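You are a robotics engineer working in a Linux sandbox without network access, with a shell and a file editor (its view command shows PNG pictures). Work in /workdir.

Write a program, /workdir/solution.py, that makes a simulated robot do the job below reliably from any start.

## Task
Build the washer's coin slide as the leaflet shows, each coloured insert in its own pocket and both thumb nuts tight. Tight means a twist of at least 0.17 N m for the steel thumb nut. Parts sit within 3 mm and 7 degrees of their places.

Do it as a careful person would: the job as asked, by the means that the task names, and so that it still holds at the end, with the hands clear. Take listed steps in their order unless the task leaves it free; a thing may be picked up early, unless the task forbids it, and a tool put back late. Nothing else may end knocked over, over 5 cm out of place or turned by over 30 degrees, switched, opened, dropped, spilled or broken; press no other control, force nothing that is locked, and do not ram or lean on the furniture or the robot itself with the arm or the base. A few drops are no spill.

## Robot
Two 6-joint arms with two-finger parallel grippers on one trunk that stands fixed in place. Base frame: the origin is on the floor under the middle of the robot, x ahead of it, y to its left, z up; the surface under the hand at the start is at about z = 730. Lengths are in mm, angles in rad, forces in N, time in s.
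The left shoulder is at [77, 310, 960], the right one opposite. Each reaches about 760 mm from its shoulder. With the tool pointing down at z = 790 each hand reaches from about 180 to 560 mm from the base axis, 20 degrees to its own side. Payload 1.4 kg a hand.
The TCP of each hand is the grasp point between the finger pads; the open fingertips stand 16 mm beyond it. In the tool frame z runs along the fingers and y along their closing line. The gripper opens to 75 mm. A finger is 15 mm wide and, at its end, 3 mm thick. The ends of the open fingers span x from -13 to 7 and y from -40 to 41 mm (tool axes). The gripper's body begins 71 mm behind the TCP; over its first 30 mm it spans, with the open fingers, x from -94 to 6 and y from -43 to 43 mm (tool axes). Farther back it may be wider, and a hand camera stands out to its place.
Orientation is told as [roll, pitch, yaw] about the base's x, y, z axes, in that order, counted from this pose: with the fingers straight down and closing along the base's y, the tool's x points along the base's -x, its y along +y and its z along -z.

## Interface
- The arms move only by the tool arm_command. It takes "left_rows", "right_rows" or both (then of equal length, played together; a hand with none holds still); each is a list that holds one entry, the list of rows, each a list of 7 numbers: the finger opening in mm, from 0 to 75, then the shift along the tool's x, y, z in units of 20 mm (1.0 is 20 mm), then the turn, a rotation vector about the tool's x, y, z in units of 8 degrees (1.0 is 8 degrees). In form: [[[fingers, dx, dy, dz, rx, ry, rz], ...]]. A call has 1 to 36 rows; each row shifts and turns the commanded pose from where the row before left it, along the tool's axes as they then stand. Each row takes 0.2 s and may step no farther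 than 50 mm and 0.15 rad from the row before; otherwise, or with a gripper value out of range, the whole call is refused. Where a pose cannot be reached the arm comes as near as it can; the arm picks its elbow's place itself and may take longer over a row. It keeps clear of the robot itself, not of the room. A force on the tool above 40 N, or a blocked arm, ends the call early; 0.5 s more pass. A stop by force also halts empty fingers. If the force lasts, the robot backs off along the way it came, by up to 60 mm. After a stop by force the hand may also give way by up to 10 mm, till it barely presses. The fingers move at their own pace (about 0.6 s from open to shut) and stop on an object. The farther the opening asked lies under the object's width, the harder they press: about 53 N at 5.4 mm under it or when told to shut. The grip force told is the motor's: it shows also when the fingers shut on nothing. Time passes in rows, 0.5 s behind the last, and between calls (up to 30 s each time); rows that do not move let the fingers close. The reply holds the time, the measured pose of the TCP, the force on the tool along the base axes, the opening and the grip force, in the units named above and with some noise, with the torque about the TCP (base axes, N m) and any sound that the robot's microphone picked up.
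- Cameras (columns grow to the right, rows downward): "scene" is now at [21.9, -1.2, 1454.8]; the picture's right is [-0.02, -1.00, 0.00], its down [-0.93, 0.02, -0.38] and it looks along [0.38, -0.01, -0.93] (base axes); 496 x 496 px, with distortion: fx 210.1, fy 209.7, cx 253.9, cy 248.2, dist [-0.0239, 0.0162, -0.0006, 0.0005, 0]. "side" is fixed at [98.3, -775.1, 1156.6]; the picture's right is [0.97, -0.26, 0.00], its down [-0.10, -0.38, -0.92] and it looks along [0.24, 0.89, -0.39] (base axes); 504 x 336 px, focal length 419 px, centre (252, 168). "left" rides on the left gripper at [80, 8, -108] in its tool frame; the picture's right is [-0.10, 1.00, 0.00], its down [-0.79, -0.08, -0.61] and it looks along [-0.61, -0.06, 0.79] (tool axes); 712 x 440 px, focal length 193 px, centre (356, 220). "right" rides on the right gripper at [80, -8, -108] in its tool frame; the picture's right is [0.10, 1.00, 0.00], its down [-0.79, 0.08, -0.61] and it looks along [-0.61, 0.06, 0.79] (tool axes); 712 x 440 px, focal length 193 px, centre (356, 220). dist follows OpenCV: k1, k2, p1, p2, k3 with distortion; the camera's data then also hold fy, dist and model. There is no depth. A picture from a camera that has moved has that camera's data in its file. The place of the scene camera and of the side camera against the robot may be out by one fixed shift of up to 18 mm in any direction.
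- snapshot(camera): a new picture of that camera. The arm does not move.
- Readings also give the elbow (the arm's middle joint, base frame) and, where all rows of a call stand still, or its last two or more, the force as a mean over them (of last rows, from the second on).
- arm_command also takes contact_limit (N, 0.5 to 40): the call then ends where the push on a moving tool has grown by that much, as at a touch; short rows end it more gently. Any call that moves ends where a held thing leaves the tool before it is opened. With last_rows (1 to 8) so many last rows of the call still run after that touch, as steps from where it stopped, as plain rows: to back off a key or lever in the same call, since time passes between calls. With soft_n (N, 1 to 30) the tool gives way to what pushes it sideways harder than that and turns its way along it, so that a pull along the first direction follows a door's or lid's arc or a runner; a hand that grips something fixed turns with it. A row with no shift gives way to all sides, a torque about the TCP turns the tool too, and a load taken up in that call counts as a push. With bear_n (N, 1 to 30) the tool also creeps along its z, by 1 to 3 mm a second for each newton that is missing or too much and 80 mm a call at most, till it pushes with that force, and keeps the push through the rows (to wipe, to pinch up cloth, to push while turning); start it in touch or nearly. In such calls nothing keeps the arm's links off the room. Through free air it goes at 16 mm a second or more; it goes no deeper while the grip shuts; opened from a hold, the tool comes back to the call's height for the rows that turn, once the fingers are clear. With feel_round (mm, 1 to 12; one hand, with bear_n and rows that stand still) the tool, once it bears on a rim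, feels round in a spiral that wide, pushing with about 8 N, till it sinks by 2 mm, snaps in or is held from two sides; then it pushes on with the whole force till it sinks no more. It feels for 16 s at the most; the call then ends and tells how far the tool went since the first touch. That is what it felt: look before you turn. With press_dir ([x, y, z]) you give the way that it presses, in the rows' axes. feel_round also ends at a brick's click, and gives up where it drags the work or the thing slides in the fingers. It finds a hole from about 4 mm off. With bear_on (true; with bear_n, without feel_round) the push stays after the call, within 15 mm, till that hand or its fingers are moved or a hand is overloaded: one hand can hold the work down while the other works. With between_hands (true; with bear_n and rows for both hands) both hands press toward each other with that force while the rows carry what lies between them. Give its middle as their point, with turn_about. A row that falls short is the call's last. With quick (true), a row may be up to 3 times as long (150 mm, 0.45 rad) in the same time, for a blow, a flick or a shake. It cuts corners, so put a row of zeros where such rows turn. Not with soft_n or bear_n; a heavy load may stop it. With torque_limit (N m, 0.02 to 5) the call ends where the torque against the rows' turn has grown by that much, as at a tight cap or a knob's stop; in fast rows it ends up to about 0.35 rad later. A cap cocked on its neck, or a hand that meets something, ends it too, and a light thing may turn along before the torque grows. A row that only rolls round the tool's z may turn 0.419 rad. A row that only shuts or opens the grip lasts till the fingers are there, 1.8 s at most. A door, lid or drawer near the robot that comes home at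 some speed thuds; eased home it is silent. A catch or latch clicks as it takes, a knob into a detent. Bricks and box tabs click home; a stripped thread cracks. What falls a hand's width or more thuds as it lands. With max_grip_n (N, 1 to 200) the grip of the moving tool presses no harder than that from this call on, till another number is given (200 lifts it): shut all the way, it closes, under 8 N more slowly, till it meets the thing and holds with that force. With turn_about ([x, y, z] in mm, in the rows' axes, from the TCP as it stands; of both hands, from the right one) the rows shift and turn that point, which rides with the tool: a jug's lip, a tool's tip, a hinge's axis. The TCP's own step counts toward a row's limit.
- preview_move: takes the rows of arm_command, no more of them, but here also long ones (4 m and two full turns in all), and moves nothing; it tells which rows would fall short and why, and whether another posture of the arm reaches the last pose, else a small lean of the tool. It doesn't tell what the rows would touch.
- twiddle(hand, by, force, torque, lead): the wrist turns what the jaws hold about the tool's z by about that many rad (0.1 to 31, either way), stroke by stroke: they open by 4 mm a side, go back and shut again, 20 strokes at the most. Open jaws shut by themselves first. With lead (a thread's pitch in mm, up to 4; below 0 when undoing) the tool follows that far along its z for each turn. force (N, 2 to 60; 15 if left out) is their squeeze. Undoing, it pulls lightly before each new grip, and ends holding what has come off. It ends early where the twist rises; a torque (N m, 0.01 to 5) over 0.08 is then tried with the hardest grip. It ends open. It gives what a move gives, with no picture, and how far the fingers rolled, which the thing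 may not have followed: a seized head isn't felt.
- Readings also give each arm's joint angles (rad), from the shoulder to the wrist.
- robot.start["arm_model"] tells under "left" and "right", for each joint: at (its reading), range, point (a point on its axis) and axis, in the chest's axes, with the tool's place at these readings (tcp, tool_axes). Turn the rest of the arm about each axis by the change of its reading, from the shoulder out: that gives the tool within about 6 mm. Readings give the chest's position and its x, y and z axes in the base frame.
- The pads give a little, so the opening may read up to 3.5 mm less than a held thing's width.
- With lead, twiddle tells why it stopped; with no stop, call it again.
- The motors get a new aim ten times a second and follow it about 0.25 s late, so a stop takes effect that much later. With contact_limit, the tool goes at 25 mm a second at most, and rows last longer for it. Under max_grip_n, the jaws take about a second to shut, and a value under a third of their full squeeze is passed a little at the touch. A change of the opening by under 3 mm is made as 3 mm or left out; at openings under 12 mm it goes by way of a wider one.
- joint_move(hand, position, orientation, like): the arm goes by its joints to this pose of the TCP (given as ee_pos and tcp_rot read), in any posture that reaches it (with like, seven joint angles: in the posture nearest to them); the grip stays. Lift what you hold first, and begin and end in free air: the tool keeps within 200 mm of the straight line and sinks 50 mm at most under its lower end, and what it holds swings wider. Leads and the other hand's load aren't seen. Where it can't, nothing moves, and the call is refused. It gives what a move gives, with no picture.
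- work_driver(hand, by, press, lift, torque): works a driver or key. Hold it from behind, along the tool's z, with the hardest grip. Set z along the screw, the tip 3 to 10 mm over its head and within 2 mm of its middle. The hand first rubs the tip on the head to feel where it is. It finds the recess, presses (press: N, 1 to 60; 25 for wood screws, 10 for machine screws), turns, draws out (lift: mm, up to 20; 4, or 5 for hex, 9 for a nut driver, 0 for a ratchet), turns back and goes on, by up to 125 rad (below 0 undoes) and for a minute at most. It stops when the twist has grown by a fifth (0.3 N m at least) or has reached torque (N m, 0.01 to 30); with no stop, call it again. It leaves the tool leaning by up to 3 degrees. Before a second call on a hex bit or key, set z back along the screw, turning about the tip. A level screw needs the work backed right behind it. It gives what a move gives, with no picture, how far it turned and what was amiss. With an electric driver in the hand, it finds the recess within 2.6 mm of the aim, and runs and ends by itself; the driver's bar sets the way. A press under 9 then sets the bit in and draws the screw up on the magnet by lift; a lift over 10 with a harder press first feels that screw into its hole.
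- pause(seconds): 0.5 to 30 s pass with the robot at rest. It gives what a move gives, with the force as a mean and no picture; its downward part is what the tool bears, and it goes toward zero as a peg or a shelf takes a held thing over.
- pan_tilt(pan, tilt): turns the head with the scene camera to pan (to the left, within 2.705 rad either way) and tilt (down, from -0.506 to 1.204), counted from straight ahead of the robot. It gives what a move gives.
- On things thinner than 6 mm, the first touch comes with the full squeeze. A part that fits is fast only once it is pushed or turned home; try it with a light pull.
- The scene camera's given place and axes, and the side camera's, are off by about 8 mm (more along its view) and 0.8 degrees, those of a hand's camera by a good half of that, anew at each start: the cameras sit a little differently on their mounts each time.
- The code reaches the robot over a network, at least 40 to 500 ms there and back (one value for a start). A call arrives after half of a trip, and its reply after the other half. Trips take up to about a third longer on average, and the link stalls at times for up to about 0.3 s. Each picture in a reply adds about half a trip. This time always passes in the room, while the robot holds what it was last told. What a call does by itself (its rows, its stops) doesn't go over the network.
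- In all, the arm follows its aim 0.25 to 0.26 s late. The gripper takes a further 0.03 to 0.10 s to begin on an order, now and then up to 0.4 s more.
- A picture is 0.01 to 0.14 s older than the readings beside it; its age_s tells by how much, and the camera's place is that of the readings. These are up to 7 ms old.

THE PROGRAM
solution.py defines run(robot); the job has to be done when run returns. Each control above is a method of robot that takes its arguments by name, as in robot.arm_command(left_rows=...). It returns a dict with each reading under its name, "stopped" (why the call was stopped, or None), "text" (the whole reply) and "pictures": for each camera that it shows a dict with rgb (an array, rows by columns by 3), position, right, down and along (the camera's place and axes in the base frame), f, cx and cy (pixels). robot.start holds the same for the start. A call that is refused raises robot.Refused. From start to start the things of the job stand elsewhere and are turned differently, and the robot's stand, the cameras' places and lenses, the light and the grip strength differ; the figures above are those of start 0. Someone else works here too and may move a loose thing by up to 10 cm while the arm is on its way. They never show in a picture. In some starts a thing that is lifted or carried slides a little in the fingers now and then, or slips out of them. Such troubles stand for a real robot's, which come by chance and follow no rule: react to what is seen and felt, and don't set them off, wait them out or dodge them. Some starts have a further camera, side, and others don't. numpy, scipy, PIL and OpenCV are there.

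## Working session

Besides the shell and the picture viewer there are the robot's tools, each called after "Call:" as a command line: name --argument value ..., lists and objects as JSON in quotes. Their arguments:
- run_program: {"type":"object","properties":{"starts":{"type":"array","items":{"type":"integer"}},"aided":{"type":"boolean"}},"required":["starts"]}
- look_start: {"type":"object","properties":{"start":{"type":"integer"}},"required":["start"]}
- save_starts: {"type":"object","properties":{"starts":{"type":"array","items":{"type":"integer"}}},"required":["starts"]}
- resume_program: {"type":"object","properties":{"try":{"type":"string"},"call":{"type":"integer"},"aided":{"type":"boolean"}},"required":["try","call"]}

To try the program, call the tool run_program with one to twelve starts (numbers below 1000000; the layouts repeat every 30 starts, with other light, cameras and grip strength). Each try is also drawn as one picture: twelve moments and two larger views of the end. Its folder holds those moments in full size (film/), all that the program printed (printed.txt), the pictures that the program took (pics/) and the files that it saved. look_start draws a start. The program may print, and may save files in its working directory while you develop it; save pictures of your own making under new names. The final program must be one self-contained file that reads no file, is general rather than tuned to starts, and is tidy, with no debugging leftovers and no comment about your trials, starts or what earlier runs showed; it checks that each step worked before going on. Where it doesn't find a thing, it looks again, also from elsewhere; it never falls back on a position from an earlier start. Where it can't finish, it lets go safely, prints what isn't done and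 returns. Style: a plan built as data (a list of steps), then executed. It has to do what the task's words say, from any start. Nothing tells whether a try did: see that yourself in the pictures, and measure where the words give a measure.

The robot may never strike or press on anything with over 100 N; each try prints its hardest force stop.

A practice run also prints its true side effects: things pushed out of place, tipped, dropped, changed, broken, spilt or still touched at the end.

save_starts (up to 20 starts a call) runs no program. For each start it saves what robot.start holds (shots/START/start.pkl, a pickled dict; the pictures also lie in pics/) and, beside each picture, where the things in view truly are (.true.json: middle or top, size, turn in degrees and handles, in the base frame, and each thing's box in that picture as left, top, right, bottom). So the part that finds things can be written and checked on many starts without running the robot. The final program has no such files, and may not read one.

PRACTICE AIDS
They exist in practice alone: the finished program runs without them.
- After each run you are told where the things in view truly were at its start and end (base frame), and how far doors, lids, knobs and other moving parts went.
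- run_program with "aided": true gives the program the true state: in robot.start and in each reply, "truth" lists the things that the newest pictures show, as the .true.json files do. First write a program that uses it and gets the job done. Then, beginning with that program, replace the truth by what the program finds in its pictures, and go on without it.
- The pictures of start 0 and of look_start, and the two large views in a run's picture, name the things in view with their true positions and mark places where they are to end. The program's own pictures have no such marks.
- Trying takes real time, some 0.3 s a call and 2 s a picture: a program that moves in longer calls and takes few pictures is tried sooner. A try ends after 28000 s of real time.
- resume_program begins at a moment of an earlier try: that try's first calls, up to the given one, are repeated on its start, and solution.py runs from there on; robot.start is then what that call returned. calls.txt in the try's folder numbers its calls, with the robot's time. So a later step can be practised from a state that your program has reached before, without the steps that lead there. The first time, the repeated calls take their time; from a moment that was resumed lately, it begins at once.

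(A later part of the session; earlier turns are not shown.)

```bash
cd /workdir && cat src/f_views.py src/g_find.py
```

```text
# ---------------------------------------------------------------- choosing where to look from

def sight_lines(cameras, points, sample, terrain, near=170):
    """Direction from each camera to each point, and how sharply it shows there (0 where it is hidden)."""
    rays = (points - cameras[:, None, :3, 3]).astype(np.float32)
    local = rays @ cameras[:, :3, :3].astype(np.float32)
    distance = np.linalg.norm(rays, axis=2)
    visible = sample.shows(sample.pixels(local)) & (local[..., 2] > 0.5 * distance)
    directions = rays / distance[..., None]
    for back in (22, 32, 45, 65):
        passing = points.astype(np.float32) - back * directions
        visible &= terrain.heights[cells(passing)] < passing[..., 2]
    return directions, visible * np.clip(-1.6 * directions[..., 2], 0, 1) / np.maximum(distance / near, 1) ** 3


def choose_views(arm, terrain, points, pictures, count, lowest):
    """Tool poses whose pictures add most to what the given ones show of the points.

    With no list of pictures, each view is to show all the points, well within its frame."""
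    foot, poses = arm.model.foot, []
    low, high = points[:, :2].min(0) - [160, 110], points[:, :2].max(0) + [20, 110]
    turns = np.array([tool_turn(yaw, tilt) for yaw, tilt in product((-1.4, -0.7, 0, 0.7, 1.4), (-0.3, 0.05, 0.4, 0.7))])
    for x, y, z in product(np.arange(low[0], high[0], 40), np.arange(low[1], high[1], 40), (lowest, lowest + 45)):
        poses.append(np.tile(pose([x, y, z]), (len(turns), 1, 1)))
        poses[-1][:, :3, :3] = rz(math.atan2(y - foot[1], x - foot[0])) @ turns
    poses = np.concatenate(poses)
    q, room = arm.model.reach(poses)
    good = (room > 0.12) & (q[:, 0] < 1.0) & (q[:, 2] < 2.65)
    good[good] = terrain.depth(poses[good], gripper_points(FULL_OPENING, arm.hand), 2) < -0.4 * lowest
    poses, q = poses[good], q[good]
    if not len(poses):
        return []
    sample = Picture(arm.robot.start["pictures"][arm.hand])
    sample.mask([(gripper_shape(FULL_OPENING), inv(arm.model.mount))], 40 if pictures is None else 16)
    near = min(170, lowest + 65)
    directions, sharpness = sight_lines(poses @ arm.model.mount, points, sample, terrain, near)
    known = np.tile(0.03 * np.eye(3), (len(points), 1, 1))

    def take_in(d, s):
        known[:] += s[:, None, None] * (np.eye(3) - d[:, :, None] * d[:, None, :])

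    for picture in pictures or []:
        take_in(*(x[0] for x in sight_lines(picture.pose[None], points, picture, terrain, near)))
    chosen = []
    for _ in range(count):
        doubt = np.linalg.inv(known).astype(np.float32)
        along = (directions.swapaxes(0, 1) @ doubt * directions.swapaxes(0, 1)).sum(2).T
        gain = np.log1p(sharpness * (np.trace(doubt, axis1=1, axis2=2) - along)).sum(1)
        novelty = np.min([np.linalg.norm(q - q[k], axis=1) for k in chosen] + [np.full(len(q), 1.5)], 0)
        chosen.append((gain * (novelty + (0.3 if pictures is None else 3))).argmax())
        if pictures is not None:
            take_in(directions[chosen[-1]], sharpness[chosen[-1]])
    ordered, last = [], arm.q
    while chosen:
        ordered.append(chosen.pop(np.abs(q[chosen] - last).max(1).argmin()))
        last = q[ordered[-1]]
    return list(poses[ordered])


# ---------------------------------------------------------------- finding parts

LEANS = raised(np.vstack([[0, 0]] + [circle(0, 0, angle, 16) for angle in (0.07, 0.15, 0.26, 0.42)]), 0)


def locate_leaflet(pictures):
    """Pose of the leaflet, whose paper is brighter than what lies around it, on all four sides."""
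    corners, following = LEAFLET_OUTLINE, np.roll(LEAFLET_OUTLINE, -1, 0)
    border = np.linspace(corners, following, 14)[1:-1]
    inward = unit(np.roll(following, -1, 0) - following)

    def contrast(places, gap):
        pairs = np.array([border + gap * inward, border - gap * inward])
        points = twisted(pairs.reshape(-1, 3), places @ LEVEL, np.zeros(3)).reshape((-1,) + pairs.shape)
        total, count, off_board = 0, 30, ~inside(points[:, 1], BOARD, -8)
        for picture in pictures:
            pixels = picture.project(points)
            light, seen = np.log(pick(picture.rgb, pixels).min(-1) + 10.0), picture.shows(pixels).all(1)
            total += (np.clip(light[:, 0] - light[:, 1], -0.3, 0.3) * seen * off_board).sum(1)
            count += seen.sum(1)
        return np.log(np.maximum(total / count, -0.05) + 0.1).sum(1)

    def refined(place):
        for gap in (8, 3):
            step, score = climb(lambda v: contrast(place + v, gap), np.array([1.2, 1.2, 0.006]) * gap, 6, 80)
            place = place + step
        return score, place

    grids = (np.array(list(product(range(116, 290, 12), range(-200, 201, 14), [yaw]))) for yaw in np.arange(-7, 8) * 0.06)
    best = np.array([grid[contrast(grid, 12).argmax()] for grid in grids])
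    place = max(map(refined, best[np.argsort(-contrast(best, 12))[:5]]), key=lambda x: x[0])[1]
    return pose([*place[:2], 0], rz(place[2]))


def best_pictures(pictures, point, terrain, count):
    """The pictures that show a point best, from different sides."""
    lines = [sight_lines(p.pose[None], point[None], p, terrain, 110) for p in pictures]
    directions, sharpness = np.array([d[0, 0] for d, _ in lines]), np.array([s[0, 0] for _, s in lines]) ** 0.6
    chosen = []
    while len(chosen) < count and sharpness.max(initial=0) > 0:
        k = sharpness.argmax()
        chosen.append(pictures[k])
        sharpness = sharpness * np.minimum(np.linalg.norm(directions - directions[k], axis=1) / 0.6, 1)
    return chosen


def clearances(kind, T, heights):
    points = apply(T, kind.points)
    return points[:, 2] - heights[cells(points)]


def offset_from(part, T):
    """The distance and the angle by which a part lies off a pose."""
    kind = part.kind
    turns = (inv(part.T) @ T @ kind.symmetries)[:, :3, :3]
    cosines = turns[:, 2, 2] if kind.is_round else (np.trace(turns, axis1=1, axis2=2) - 1) / 2
    return np.linalg.norm(part.middle() - apply(T, kind.middle)), math.acos(np.clip(cosines.max(), -1, 1))


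def is_at(part, T):
    distance, angle = offset_from(part, T)
    return distance < 2.8 and angle < 6.5 * DEG


def apart(part, T):
    distance, angle = offset_from(part, T)
    return distance + 0.8 * part.kind.radius * angle


def levelled(kind, T):
    """The nearest pose in which the part could lie on a level surface."""
    up = T[2, :3]
    if kind.is_round:
        out = unit([up[0] + 1e-9, up[1], 0])
        options = [UP, -UP] + [rest[2, 2] * UP + math.hypot(*rest[2, :2]) * out for rest, _ in kind.rests]
    else:
        options = np.vstack([np.eye(3), -np.eye(3)])
    nearest = T[:3, :3] @ max(options, key=lambda v: v @ up)
    axis = np.cross(nearest, UP)
    return nudged(T, np.r_[0, 0, 0, unit(axis) * math.asin(np.linalg.norm(axis))], apply(T, kind.middle))


def off_edges(picture, bodies):
    """A mask of the picture that leaves out the bodies' edges."""
    mask = np.ones_like(picture.free)
    for shape, T in bodies:
        rows = shape.seen_from(apply(inv(T), picture.pose[:3, 3]))
        ends = apply(T, rows[:, None, :3] + rows[:, None, 3:6] * rows[:, None, 6:7] * [[-0.6], [0.6]])
        ends = ends[((ends - picture.pose[:3, 3]) @ picture.pose[:3, 2]).min(1) > 20]
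        cv2.polylines(mask, list(np.round(picture.project(ends)).astype(np.int32)), False, 0, 3)
    return mask


class Closeup:
    """What several pictures show around one place; poses of a kind of part are tried against them.

    seats: the poses in which such a part sits when it is built in."""

    def __init__(self, kind, pictures, point, reach, others, terrain, seats, colour_weight=0.5):
        self.kind, self.point, self.reach, self.heights = kind, point, reach, terrain.supports
        self.cuts = [picture.around(point, 0.8 * kind.radius + reach) for picture in pictures]
        self.others, self.colour_weight = others, colour_weight
        self.seats = [T for T in seats if np.linalg.norm((apply(T, kind.middle) - point)[:2]) < reach]
        self.grains = {}

    def outlines(self, T):
        outlines = (Outline(cut, self.kind.shape, T, self.others) for cut in self.cuts)
        return [outline for outline in outlines if len(outline.rows) > 3]

    def scorer(self, T, blur, outlines):
        """A function that tells how well the edges fit under twists of the pose T; blur is in mm."""
        terms, pivot, total = [], apply(T, self.kind.middle), 1e-6
        for outline in outlines:
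            cut = outline.picture
            if (cut, blur) not in self.grains:
                self.grains[cut, blur] = np.clip(cut.grain(max(blur * cut.scale, 0.8)), -1, 1)
            points, expected = outline.template(T)
            step = len(points) // 90 + 1
            terms.append((cut, points[::step], step * expected[::step].astype(np.float32).ravel()))
            total += np.linalg.norm(expected, axis=1).sum() / max(outline.share, 0.5) ** 0.5

        def score(twists):
            return sum((pick(self.grains[cut, blur], cut.project(twisted(points, twists, pivot)))
                       .reshape(len(twists), -1) @ expected for cut, points, expected in terms),
                       np.zeros(len(twists))) / total

        return score

    def tint(self, T, outlines):
        middle = apply(T, self.kind.middle)
        return np.median([np.median(o.picture.tints(o.picture.project(0.6 * apply(T, o.rows[:, :3]) + 0.4 * middle)), 0)
                          for o in outlines], 0)

    def sweep(self, rest, headings):
        """The best places and headings for a part that lies in one way, level or leaning on what is under it."""
        kind, step = self.kind, max(2.4, self.kind.radius / 12)
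        side = np.arange(-self.reach, self.reach + 0.1, step)
        shifts = np.array([[x, y, 0] for x, y in product(side, side) if math.hypot(x, y) < 1.15 * self.reach])
        found = []
        for heading in np.linspace(0, headings, int(headings * kind.radius / (2.6 * step)) + 1, endpoint=False):
            T = pose(self.point, rz(heading) @ rest) @ pose(-kind.middle)
            points = apply(T, kind.points)
            low = points[points[:, 2] < points[:, 2].min() + 3]
            low = low[::len(low) // 60 + 1]
            ground = self.heights[cells(low + shifts[:, None])] - low[:, 2]
            rises = (ground[:, None] - np.cross(LEANS[:, None], low - self.point)[..., 2]).max(2)
            level, sunk = (np.c_[shifts[:, :2], rise, 0 * shifts] for rise in (rises[:, 0], ground.mean(1)))
            leaning = np.c_[shifts[:, :2], rises.min(1), LEANS[rises.argmin(1)]]
            twists = np.vstack([level] + [x[x[:, 2] < level[:, 2] - 2] for x in (sunk, leaning)])
            T[2, 3] += twists[:, 2].mean()
            twists[:, 2] -= twists[:, 2].mean()
            scores = self.scorer(T, 0.8 * step, self.outlines(T))(twists)
            found.append((scores.max(), nudged(T, twists[scores.argmax()], apply(T, kind.middle))))
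        return sorted(found, key=lambda x: -x[0])

    def home_in(self, T, spread):
        """Improves a pose that may be off by about spread mm."""
        while spread > 1.2:
            scale = np.r_[spread, spread, 0.7 * spread, [1.2 * spread / self.kind.radius] * 3]
            score = self.scorer(T, round(0.7 * spread, 1), self.outlines(T))
            step = climb(lambda v: score(v) - 0.003 * ((v / scale) ** 2).sum(1), scale, 7, 100)[0]
            T, spread = nudged(T, step, apply(T, self.kind.middle)), spread / 2.2
        return T

    def align(self, T, doubt, widest=1.7, start=None):
        """Fits the edges; T is the expected pose and doubt its covariance."""
        pivot, prior, found = apply(T, self.kind.middle), np.linalg.inv(doubt), T if start is None else start
        for k, spread in enumerate(spreads(widest)):
            if k % 3 == 0:
                outlines = self.outlines(found)
            if not outlines:
                return Part(self.kind, T, doubt)
            H, b, _ = edge_equations([(outline, found) for outline in outlines], pivot, spread)
            found = nudged(found, np.linalg.solve(H + prior, b - prior @ twist_between(found, T, pivot)), pivot)
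        part = Part(self.kind, found, np.linalg.inv(H + prior))
        part.edge_fit, part.tint = self.scorer(found, 0.5, outlines)(np.zeros((1, 6)))[0], self.tint(found, outlines)
        part.fit = part.edge_fit * self.kind.likeness(part.tint) ** self.colour_weight
        return part

    def track(self, T, doubt, wide):
        """Fits a part that should be at T, unless it fits clearly better somewhere within a wider doubt."""
        near, root, pivot, start = self.align(T, doubt), np.linalg.cholesky(wide), apply(T, self.kind.middle), T
        for share in (1.0, 0.4):
            score = self.scorer(start, share * max(2.0, self.kind.radius / 25), self.outlines(start))
            step = climb(lambda v: score(v @ root.T) - 0.005 * (v * v).sum(1), np.full(6, share), 8, 120)[0]
            start = nudged(start, root @ step, pivot)
        far = max((self.align(T, wide, start=x) for x in (T, start)), key=lambda p: p.fit - 0.015 * apart(p, T))
        note("  track", near.fit, far.fit, twist_between(far.T, T, pivot))
        return far if far.fit > 1.2 * near.fit + 0.04 + 0.015 * min(apart(far, T), 8) else near

    def own_edge_fit(self, T):
        """How well those edges fit that would not show without the part: an empty pocket has much the same rim."""
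        outlines = self.outlines(T)
        for outline in outlines:
            pixels = outline.picture.project(apply(T, outline.rows[:, :3]))
            outline.rows = outline.rows[pick(off_edges(outline.picture, self.others), pixels, cv2.INTER_NEAREST) > 0]
        outlines = [outline for outline in outlines if len(outline.rows)]
        count = sum(len(outline.rows) for outline in outlines)
        return max(self.scorer(T, 0.5, outlines)(np.zeros((1, 6)))[0], 0) * count / (count + 8)

    def rest(self, T):
        """Fits the pose of a part that lies on something, level if the pictures agree."""
        kind = self.kind
        free = self.align(T, np.diag(np.r_[[2.0] * 3, [2.5 / kind.radius] * 3] ** 2))
        if any(offset_from(free, seat)[0] < 3 for seat in self.seats):
            free.fit *= min(1, 1.4 * self.own_edge_fit(free.T) / max(free.edge_fit, 0.01))
            return free
        level = levelled(kind, free.T)
        gaps = clearances(kind, level, self.heights)
        level[2, 3] -= gaps[gaps > -4.5].min(initial=20)
        if apart(free, level) < 5:
            flat = self.align(level, np.diag(np.r_[2, 2, 0.1, np.array([0.1, 0.1, 2.5]) / kind.radius] ** 2))
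            if flat.fit > 0.9 * free.fit:
                return flat
        gaps = clearances(kind, free.T, self.heights)
        free.fit *= 0.95 * np.mean(gaps > -2.5) ** 2 / (1 + (max(gaps.min() - 2, 0) / 3) ** 2)
        return free

    def either_way(self, part):
        """The part, or the turn of it that fits better; on the board, parts seldom stand on their heads."""
        def merit(option):
            return option.fit * (1.6 if option.T[2, 2] > 0.85 and option.middle()[2] > 4 else 1)

        return max([part] + [self.rest(part.T @ turn) for turn in self.kind.lookalikes], key=merit)

    def search(self):
        """The likeliest pose of a part here."""
        found = sorted((x for rest in self.kind.rests for x in self.sweep(*rest)[:2]), key=lambda x: -x[0])
        spread = max(2.4, self.kind.radius / 12)
        parts = [self.rest(self.home_in(T, spread)) for score, T in found[:3] if score >= 0.85 * found[0][0]]
        parts += [self.rest(seat) for seat in self.seats]
        return max(parts, key=lambda part: part.fit, default=Part(self.kind, HOME))


def loose_edges(picture, bodies, printed):
    """How densely the picture shows edges that neither the known bodies nor the printed sheets account for."""
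    unexplained = off_edges(picture, bodies)
    for outline in printed:
        fill(unexplained, picture, apply(inv(picture.pose), outline), 3)
    strength = np.linalg.norm(picture.grain(0.4), axis=2)
    picture.thin_edges = None
    return cv2.GaussianBlur(unexplained * np.clip(4 * strength - 1.8, 0, 1), (0, 0), 4)


class Clues:
    """Colours and loose edges that the pictures show just over the surfaces of a region."""

    STEP = 4.0

    def __init__(self, pictures, bounds, bodies, printed, terrain):
        axes = [np.arange(*bounds[k:k + 2], self.STEP) for k in (0, 2)]
        self.pictures, self.size = pictures, (len(axes[0]), len(axes[1]))
        self.points = raised(np.array(list(product(*axes))), 0)
        self.points[:, 2] = terrain.heights[cells(self.points)] + 7
        self.tints = np.array([p.tints(p.project(self.points)) for p in pictures])
        self.edges = np.sqrt([pick(loose_edges(p, bodies, printed), p.project(self.points)) for p in pictures])

    def places(self, kind, terrain):
        """Where a part of a kind may lie, the likeliest place first."""
        weights = np.array([sight_lines(p.pose[None], self.points, p, terrain)[1][0] for p in self.pictures]) ** 0.6
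        vacant = self.points[:, 2] > terrain.heights[cells(self.points)]
        weights *= vacant * (self.points[:, 2] < 80) / (weights.sum(0) + 0.1)
        colour, edges = (cv2.GaussianBlur((weights * x).sum(0).reshape(self.size), (0, 0), kind.radius / 3.5 / self.STEP)
                         for x in (kind.likeness(self.tints), self.edges))
        promise = colour ** (1 + (kind.radius > 50)) * edges ** 2
        peaks = np.flatnonzero((promise >= cv2.dilate(promise, np.ones((5, 5), np.uint8))) & (promise > 0))
        return self.points[peaks[np.argsort(-promise.ravel()[peaks])]]
```

```bash
cd /workdir && cat src/h_bench.py src/i_plan.py
```

```text
# ---------------------------------------------------------------- what is known of the bench

SCATTER = (-260.0, 170.0, -410.0, 380.0)
NEAR_TABLE = (-260.0, 200.0, -560.0, 540.0)
SEARCH_ORDER = [COVER, CARRIER, PLATE, BLUE, GREEN, SPRING, YELLOW, RATCHET, BLACK, ROLLER, NUT]
SURPRISE = np.diag(np.r_[[6.0] * 3, [0.012] * 3] ** 2)
LABEL_OUTLINES = [raised(rectangle(*label[:4]), label[4]) for label in LABELS]
FIXTURE_HEIGHTS = height_map([(FIXTURE, HOME)])
BARE = Terrain(FIXTURE_HEIGHTS)
UNEXPLORED = [(Shape(50.0).box(*SCATTER, 0, 45, edges=()), HOME)]
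UNEXPLORED += [(LEAFLET, pose([135, y, TABLE_Z])) for y in (-80, 80)]


def spots(bounds, step, height):
    """A grid of points at a height over the fixture."""
    points = np.array(list(product(np.arange(*bounds[:2], step), np.arange(*bounds[2:], step), [height])), float)
    points[:, 2] += FIXTURE_HEIGHTS[cells(points)]
    return points


LOG = []


def overlap(a, b):
    return any(p.kind.shape.holds(apply(inv(p.T) @ q.T, 0.7 * q.kind.points + 0.3 * q.kind.middle), -1).any()
               for p, q in ((a, b), (b, a)))


class Bench:
    """The arms, the parts and the pictures of them, all in the work frame."""

    def __init__(self, robot, plan):
        self.robot, self.plan = robot, plan
        self.arms = [Arm(robot, hand) for hand in SIDE]
        self.parts, self.phantoms, self.pictures, self.obstacles = [], [], [], UNEXPLORED
        self.active, self.base, self.printed = None, HOME, []

    def bodies(self, *left_out):
        return [(FIXTURE, HOME)] + [part.body() for part in self.parts if part.resting and part not in left_out]

    def loose(self):
        return [part for part in self.parts if not part.built_in]

    def terrain(self, *left_out):
        deck = (DECK, self.base @ pose([4, 0, 2]))
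        return Terrain(height_map(self.bodies(*left_out)[1:] + self.obstacles + [deck], FIXTURE_HEIGHTS))

    def park(self, arm):
        """Takes an arm out to its own side."""
        place = pose([230, 480 * SIDE[arm.hand], 960], tool_turn(0.8 * SIDE[arm.hand]))
        arm.travel(arm.model.base @ place, self.terrain(), 40)
        self.active = None

    def arm_for(self, point):
        return self.arms[int(apply(inv(self.base), point)[1] < 0)]

    def use(self, arm):
        """Only one arm is over the board at a time."""
        if self.active not in (None, arm):
            self.park(self.active)
        self.active = arm

    def find_board(self, data):
        board, agreement = locate_board(Picture(data))
        self.base = inv(board)
        for arm in self.arms:
            arm.model = Calibration(arm.hand, board)
        return agreement

    def localise(self, arm, picture, caution=2.0):
        """Fits a picture's camera to the fixture, and lets the arm's calibration learn from it."""
        expected, doubt = arm.model.expect(picture.stance)
        gripper = [(gripper_shape(picture.opening), inv(arm.model.mount))]
        picture.mask(gripper + ([(arm.held.kind.shape, arm.held.in_view)] if arm.held else []), 4)
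        best = 0.3, expected, None
        for handicap, wide in ((0, caution * doubt), (0.08, caution * doubt + SURPRISE)):
            picture.pose = expected
            rough_camera_pose(picture, wide)
            H, b, fit = align_camera(picture, [(FIXTURE, HOME)], self.bodies()[1:], expected, wide)
            best = max(best, (fit - handicap, picture.pose, (H, b)), key=lambda x: x[0])
            if fit > 0.85 * arm.usual_fit:
                break
        (picture.fit, picture.pose, equations), picture.thin_edges = best, None
        picture.mask(gripper, 2)
        if equations:
            arm.model.learn(picture, *equations)

    def tour(self, arm, views):
        self.use(arm)
        terrain, pictures, arm.opening = self.terrain(), [], FULL_OPENING
        for view in views:
            arm.travel(view, terrain, 30)
            pictures.append(arm.snapshot())
        return pictures

    def calibrate(self, arm):
        """Shows the fixture to an arm's camera from several postures."""
        features = np.vstack([spots(PLINTH, 35, 3), spots(BOARD, 110, 3)])
        pictures = []
        for lowest in (165, 190, 150):
            pictures += self.tour(arm, choose_views(arm, self.terrain(), features, None, 5, lowest))
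            twist, H, _ = locate_fingers(pictures, CAMERA_MOUNT[arm.hand], FULL_OPENING)
            for _ in range(3):
                arm.model = Calibration(arm.hand, arm.model.board, (twist, H))
                for k in RANDOM.permutation(len(pictures)):
                    self.localise(arm, pictures[k], 3.0)
                fits = np.sort([picture.fit for picture in pictures])
                if fits[len(fits) // 4] > 0.45:
                    arm.usual_fit = np.median(fits)
                    return pictures
        raise Unfinished("the %s hand's camera did not recognise the housing" % arm.hand)

    def undone(self, steps):
        return [step for step in steps if not any(part.built_in is step for part in self.parts)]

    def seats(self, kind):
        return [T for step in self.undone(self.plan) if step.kind is kind for T in step.seats(self.parts)]

    def missing(self):
        missing = sorted((step.kind for step in self.plan), key=SEARCH_ORDER.index)
        for part in self.parts:
            missing.remove(part.kind)
        return missing

    def admit(self, found, least):
        """Takes the best of the found parts for those that are missing."""
        for part in sorted(found, key=lambda p: -p.fit):
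            doubted = sum(kind is part.kind and np.linalg.norm(point - part.middle()) < 10 for kind, point in self.phantoms)
            clash = any(overlap(part, other) for other in self.loose())
            if part.kind in self.missing() and part.fit > least + 0.1 * doubted and not clash:
                part.certain = part.fit > 0.33 and (part.T[2, 2] > 0.99 or not part.kind.lookalikes)
                self.parts.append(part)

    def discover(self, bounds, pictures, hints):
        """Searches a region of the pictures for the parts that are missing, more thoroughly the second time."""
        found = []
        for printed, reach, spare in ((self.printed + LABEL_OUTLINES, 16, 7), (self.printed, 23, 16)):
            wanted, clues = self.missing(), None
            for kind in dict.fromkeys(wanted):
                terrain = self.terrain()
                clues = clues or Clues(pictures, bounds, self.bodies(), printed, terrain)
                places = [point for other, point in hints if other is kind] + list(clues.places(kind, terrain))
                for k, point in enumerate(places[:wanted.count(kind) + spare]):
                    closeup = Closeup(kind, best_pictures(pictures, point, terrain, 6), point,
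                                      reach * max(1, kind.radius / 40), self.bodies(), terrain, self.seats(kind))
                    part = closeup.search()
                    if part.fit > 0.1:
                        found.append(closeup.either_way(part))
                    LOG.append((kind, point, k, part))
                    self.admit([p for p in found if p.kind is kind], max(0.42 - 0.025 * k, 0.3))
                    if kind not in self.missing():
                        break
                if kind.weight:
                    clues = None
            self.admit(found, 0.25)
        self.admit(found, 0.15)

    def survey(self, arm, points, known, count, lowest):
        """New pictures of the points, from places that add to the known pictures."""
        pictures = self.tour(arm, choose_views(arm, self.terrain(), points, known, count, lowest))
        for picture in pictures:
            self.localise(arm, picture)
        return pictures

    def balance_colours(self, arm, pictures):
        """Colours are judged against the board's wood, as the same camera shows it."""
        points = spots(BOARD, 12, 0)
        points = points[~inside(points, PLINTH, -10)]
        arm.wood += np.median(np.vstack([p.tints(p.project(points)[p.shows(p.project(points))]) for p in pictures]), 0)

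    def explore(self):
        """Finds the board, calibrates the arms and looks for the parts."""
        self.find_board(self.robot.start["pictures"]["scene"])
        for arm in self.arms:
            self.park(arm)
        self.find_board(self.robot.snapshot(camera="scene")["pictures"]["scene"])
        for arm in self.arms:
            pictures, points = self.calibrate(arm), spots(SCATTER, 30, 12)
            points = points[points[:, 1] * SIDE[arm.hand] > -60]
            pictures += self.survey(arm, points, self.pictures + pictures, 7, 105)
            for picture in pictures:
                self.localise(arm, picture)
            self.balance_colours(arm, pictures)
            self.pictures += pictures
        self.base = pose(sum(arm.model.errors[:3] for arm in self.arms) * [1 / 3, 1 / 2, 0]) @ self.base
        leaflet = locate_leaflet(self.pictures)
        self.obstacles = [(LEAFLET, leaflet)]
        self.printed += [apply(leaflet, LEAFLET.solids[0][1]), apply(self.base, DECK.solids[0][1]),
                         raised(rectangle(-600, TABLE[0], -900, 900), TABLE_Z)]
        self.discover(SCATTER, self.pictures, [(PLATE, np.r_[HOLDER, 21])])

    def audit(self, pictures):
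        """Forgets the loose parts that new pictures show to be gone."""
        for part in self.loose():
            near = [p for p in pictures if np.linalg.norm(p.pose[:3, 3] - part.middle()) < 240]
            closeup = Closeup(part.kind, best_pictures(near, part.middle(), BARE, 4), part.middle(), 8,
                              self.bodies(part), BARE, [])
            if sum(outline.share for outline in closeup.outlines(part.T)) > 0.8:
                if closeup.align(part.T, doubts(np.eye(3), [1] * 3, [1 / part.kind.radius] * 3)).fit < 0.35 * part.fit:
                    note("gone", part.kind.name, part.middle())
                    self.parts.remove(part)

    def search_region(self, bounds):
        """Looks at a region afresh, for the parts that are missing."""
        points, pictures = spots(bounds, 25, 12), []
        sides, lowest = apply(inv(self.base), points)[:, 1], 88 + 0.4 * max(kind.radius for kind in self.missing())
        for arm in sorted(self.arms, key=lambda arm: arm is not self.active):
            own = points[sides * SIDE[arm.hand] > -60]
            if (sides * SIDE[arm.hand] > 0).mean() > 0.25:
                pictures += self.survey(arm, own, pictures, 3 + len(own) // 60, lowest)
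        self.audit(pictures)
        seats = [(kind, apply(T, kind.middle)) for kind in set(self.missing()) for T in self.seats(kind)]
        self.discover(bounds, pictures, [(kind, point) for kind, point in seats if inside(point, bounds)])
        note("searched", np.array(bounds), [k.name for k in self.missing()])


# ---------------------------------------------------------------- planning how to hold a part

PAD = np.array([[x, 0, z] for x, z in product(np.arange(-20, 6, 1.5), np.arange(15.3, -5, -1.5))
                if x > np.interp(-z, -FINGER[:, 0], FINGER[:, 1])])
TIP = 16.0
NARROW_GAP, WIDE_GAP = 3.2, 6.5
REGRASP_COST = 3.0
NUT_OPENING, NUT_SEAT, NUT_PITCH = 37.0, PILLAR_TOP + 6, 1.0


def spun_level(kind, T):
    """A round part's pose, spun about its own axis till its y axis is level."""
    return T @ pose(turn=rz(math.atan2(T[2, 1], T[2, 0]))) if kind.is_round and abs(T[2, 2]) < 0.995 else T


def posture_costs(arm, tools, opening, terrain):
    """How awkward each of the tool poses is for an arm and its camera; infinite where it can't get there."""
    (q, room), (q_above, room_above) = arm.model.reach(tools), arm.model.reach(pose(35 * UP) @ tools)
    room = np.min([room, room_above + 0.03, 1.4 - q[:, 0], 2.97 - q[:, 2]], 0)
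    costs, good = np.full(len(tools), np.inf), room > 0.06
    camera = gripper_points(0, arm.hand)[len(gripper_points(0)):]
    good[good] = terrain.depth(tools[good], camera) < 0
    good[good] = ~meets_body(arm.hand, forward(arm.hand, q[good]), opening, BODY_MARGIN + 1)
    costs[good] = (np.maximum(0.4 - room[good], 0) / 0.22) ** 2 + (terrain.depth(tools[good], camera, 1) > -4)
    costs[good] += meets_body(arm.hand, forward(arm.hand, q_above[good]), opening + 7, BODY_MARGIN + 5)
    for failed in arm.failures:
        offsets = inv(failed) @ tools
        costs += 2.0 * (np.linalg.norm(offsets[:, :3, 3], axis=1) < 30) * (np.trace(offsets, axis1=1, axis2=2) > 3.75)
    return costs


def square_grasps(kind):
    """Tool pose in the part's frame, width and cost of each way to hold a part with the pads flat on it."""
    found = {}
    for rank, (axis, block, aims) in enumerate(kind.grips):
        low, high = np.reshape(block, (3, 2)).T
        width, y = high[axis] - low[axis], np.eye(3)[axis]
        body = gripper_points(width + 1)[:, :3]
        for sign, angle, depth, k in product((1, -1), np.arange(48) * 7.5 * DEG, (0, 2, 4, 6.5), range(len(aims))):
            turn = np.column_stack([sign * np.cross(y, np.roll(y, 1)), sign * y, np.roll(y, 1)]) @ ry(angle)
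            G = pose(aims[k] + (depth - TIP) * turn[:, 2], turn)
            touch = apply(G, PAD)[np.all((apply(G, PAD) > low) & (apply(G, PAD) < high), 1)]
            key = min(np.round(kind.symmetries @ G + 1e-4, 1).reshape(-1, 16).tolist())
            if len(touch) > 11 and not kind.shape.holds(apply(G, body), 1).any():
                lever = np.cross(touch.mean(0) - [kind.balance, 0, 0], y)[2]
                cost = 22 / len(touch) + 0.5 * rank + (0.1 * kind.weight * abs(lever) if kind.weight else 0.15 * k)
                found.setdefault(tuple(key), (G, width, cost + 0.5 * (depth < 3 and kind.is_round)))
    return list(found.values())


def facing(kind, direction):
    """Normal, width and points to aim at, of the pair of faces that lies most nearly across a direction."""
    normals = np.diag(np.sign(direction))
    if kind.is_round:
        normals[1] = unit(direction * [1, 1, 0])
    axis, block, aims = max(kind.grips, key=lambda grip: normals[grip[0]] @ direction)
    return normals[axis], block[2 * axis + 1] - block[2 * axis], aims


def askew_grasps(part):
    """Like square grasps, but the pads meet the part at a slant: good enough to get it out of a corner."""
    found = []
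    for turn in Rotation.random(40000, random_state=0).as_matrix():
        if turn[2, 2] < -0.5 and abs(turn[2, 1]) < 0.55:
            turn = part.T[:3, :3].T @ turn
            normal, _, aims = facing(part.kind, turn[:, 1])
            if normal @ turn[:, 1] > 0.86:
                G = pose(aims[0] + (3 - TIP) * turn[:, 2], turn)
                near = apply(inv(G), part.kind.points)
                width = 2 * math.ceil(np.abs(near[(np.abs(near[:, 0] + 6) < 16) & (near[:, 2] < TIP + 2), 1]).max())
                found.append((G, width, 30 * (1 - normal @ turn[:, 1])))
    return found


class Grasps:
    """A table of ways to hold a part, each with its variants under the part's symmetries."""

    def __init__(self, grasps, symmetries, square=True):
        poses, self.widths, self.costs = (np.array(x) for x in zip(*grasps))
        self.variants, self.square = symmetries[:, None] @ poses, square


@lru_cache(maxsize=None)
def grasps_of(kind):
    return Grasps(square_grasps(kind), kind.symmetries)


class Station:
    """A pose T at which a part is taken or let go of, and the cost of going on from there.

    For each arm and grasp it has the cost, the variant to use and the gap to open beside the part."""

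    def __init__(self, grasps, T, arms, terrain, onward=0.0, final=False):
        self.grasps, self.T, self.arms, self.onward, self.final = grasps, T, arms, onward, final
        variants, widths = grasps.variants.reshape(-1, 4, 4), np.tile(grasps.widths, len(grasps.variants))
        slant, down = variants[:, :3, 1] @ T[2, :3], variants[:, :3, 2] @ -T[2, :3]
        costs, gaps = np.full((len(arms), len(variants)), np.inf, np.float32), np.full(len(variants), NARROW_GAP)
        for width in np.unique(grasps.widths):
            k = np.flatnonzero((widths == width) & (down > 0.2) & (np.abs(slant) < 0.55))
            k = k[terrain.depth(T @ variants[k], gripper_points(width)[::9]) < 0]
            postures = np.array([posture_costs(arm, T @ variants[k], width + 2 * NARROW_GAP, terrain) for arm in arms])
            k, postures = k[postures.min(0) < 9], postures[:, postures.min(0) < 9]
            tools = T @ variants[k]
            tight = np.maximum(*(terrain.depth(tools, gripper_points(width + 2 * gap)) for gap in (0.5, NARROW_GAP)))
            cramped = [terrain.depth(tools, gripper_points(width + 2 * gap), 1) > 0 for gap in (NARROW_GAP, WIDE_GAP)]
            gaps[k] = np.where(cramped[1], NARROW_GAP, WIDE_GAP)
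            postures += 1.2 * (1 - down[k]) + 6 * slant[k] ** 2 + 0.35 * (np.sum(cramped, 0) + np.maximum(tight + 2, 0))
            costs[:, k] = np.where(tight < 0, postures, np.inf)
        costs, gaps = costs.reshape(len(arms), len(grasps.variants), -1), gaps.reshape(len(grasps.variants), -1)
        self.costs, self.variants = costs.min(1), costs.argmin(1)
        self.gaps = np.take_along_axis(gaps, self.variants, 0)

    def tool(self, a, g):
        return self.T @ self.grasps.variants[self.variants[a, g], g]


class Move:
    """One pick and place: which arm, how it holds the part, and where it lets go of it."""

    def __init__(self, part, start, ends):
        totals = start.costs + start.grasps.costs + np.array([end.costs + end.onward for end in ends])
        e, a, g = np.unravel_index(totals.argmin(), totals.shape)
        self.part, self.arm, self.cost, self.final = part, start.arms[a], totals.min(), ends[e].final
        self.grasp, self.width, self.square = inv(part.T) @ start.tool(a, g), start.grasps.widths[g], start.grasps.square
        self.target, self.gaps = ends[e].tool(a, g) @ inv(self.grasp), (start.gaps[a, g], ends[e].gaps[a, g])


def free_places(kind, terrain, count):
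    """Poses in which a part can be set down on the bare board, well clear of other things."""
    ground = raised(np.array(list(product(np.arange(-205, 90, 17), np.arange(-330, 290, 17)))), 0)
    places = []
    for rest, headings in kind.rests[:3]:
        for heading in np.arange(16 if headings else 1) * math.pi / 8:
            T = pose(turn=rz(heading) @ rest) @ pose(-kind.middle)
            T[2, 3] -= apply(T, kind.points)[:, 2].min()
            under = cells(apply(T, kind.points[::3]) + ground[:, None])
            free = (terrain.levels[2][under].max(1) < 0.1) & (terrain.supports[under].min(1) > -0.1)
            places += [spun_level(kind, pose(point) @ T) for point in ground[free]]
    return [places[k] for k in RANDOM.permutation(len(places))[:count]]


def plan_move(part, goals, arms, terrain, final=True):
    """The first move of the cheapest way to bring a part to one of the (pose, cost) goals.

    Where no one grasp serves at both ends, the way leads over places on the board."""
    kind, grasps = part.kind, grasps_of(part.kind)
    start = Station(grasps, spun_level(kind, part.T), arms, terrain)
    ends = [Station(grasps, T, arms, terrain, cost, final) for T, cost in goals]
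    move = Move(part, start, ends)
    if move.cost <= start.costs.min() + min(end.costs.min() + end.onward for end in ends) + REGRASP_COST:
        return move
    places = free_places(kind, terrain, 300) + [part.T @ turn for turn in kind.lookalikes if kind.weight]
    stops = [Station(grasps, T, arms, terrain, np.inf) for T in places]
    for _ in range(3):
        onward = np.min([end.costs + end.onward for end in ends + stops], 0)
        for stop in stops:
            stop.onward = (stop.costs + grasps.costs + onward).min() + REGRASP_COST
    return Move(part, start, ends + stops)


def plan_escape(part, arms, terrain):
    """A move that only lifts a part out of a corner."""
    start = Station(Grasps(askew_grasps(part), HOME[None], False), part.T, arms, terrain)
    return Move(part, start, [start])


def plan_rest(arm, terrain):
    """The move that sets down what an arm holds."""
    part = arm.held
    grasps = Grasps([(inv(arm.carried()), round(arm.width), 0)], part.kind.symmetries, False)
    start = Station(grasps, part.T, [arm], terrain)
    start.costs[:] = start.variants[:] = 0
    places = [(part.origin, 0 if part.kind.weight else 5)] + [(T, 0) for T in free_places(part.kind, terrain, 150)]
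    return Move(part, start, [Station(grasps, pose(lift * UP) @ T, [arm], terrain, cost + lift / 2)
                              for T, cost in places for lift in (0, 6)])


def plan_strokes(nut, arms, terrain):
    """The arm to turn a nut with, the tool's pose against the nut as each stroke begins, and the stroke's angle.

    The first of the arms is preferred."""
    step, options = 5 * DEG, []
    for (rank, arm), tilt in product(enumerate(arms), np.arange(-0.3, 1.0, 0.15)):
        grasps = np.array([pose(11 * UP, tool_turn(-k * step, tilt)) @ pose([2, 0, -11]) for k in range(72)])
        tools = pose([*nut.T[:2, 3], NUT_SEAT]) @ grasps
        worst = posture_costs(arm, tools, NUT_OPENING, terrain)
        worst += 0.5 * (terrain.depth(tools, gripper_points(NUT_OPENING), 1) > 0)
        worst[terrain.depth(tools, gripper_points(NUT_OPENING)) > 0] = np.inf
        for count in range(1, 41):
            worst = np.maximum(worst, np.roll(worst, -1))
            cost = 40 / count + worst.min() + 0.3 * rank + 0.3 * abs(tilt - 0.2)
            options.append((cost, arm, grasps[worst.argmin()], count * step))
    cost, *best = min(options, key=lambda option: option[0])
    if not np.isfinite(cost):
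        raise Unfinished("neither hand has room to turn the thumb nut")
    return best
```

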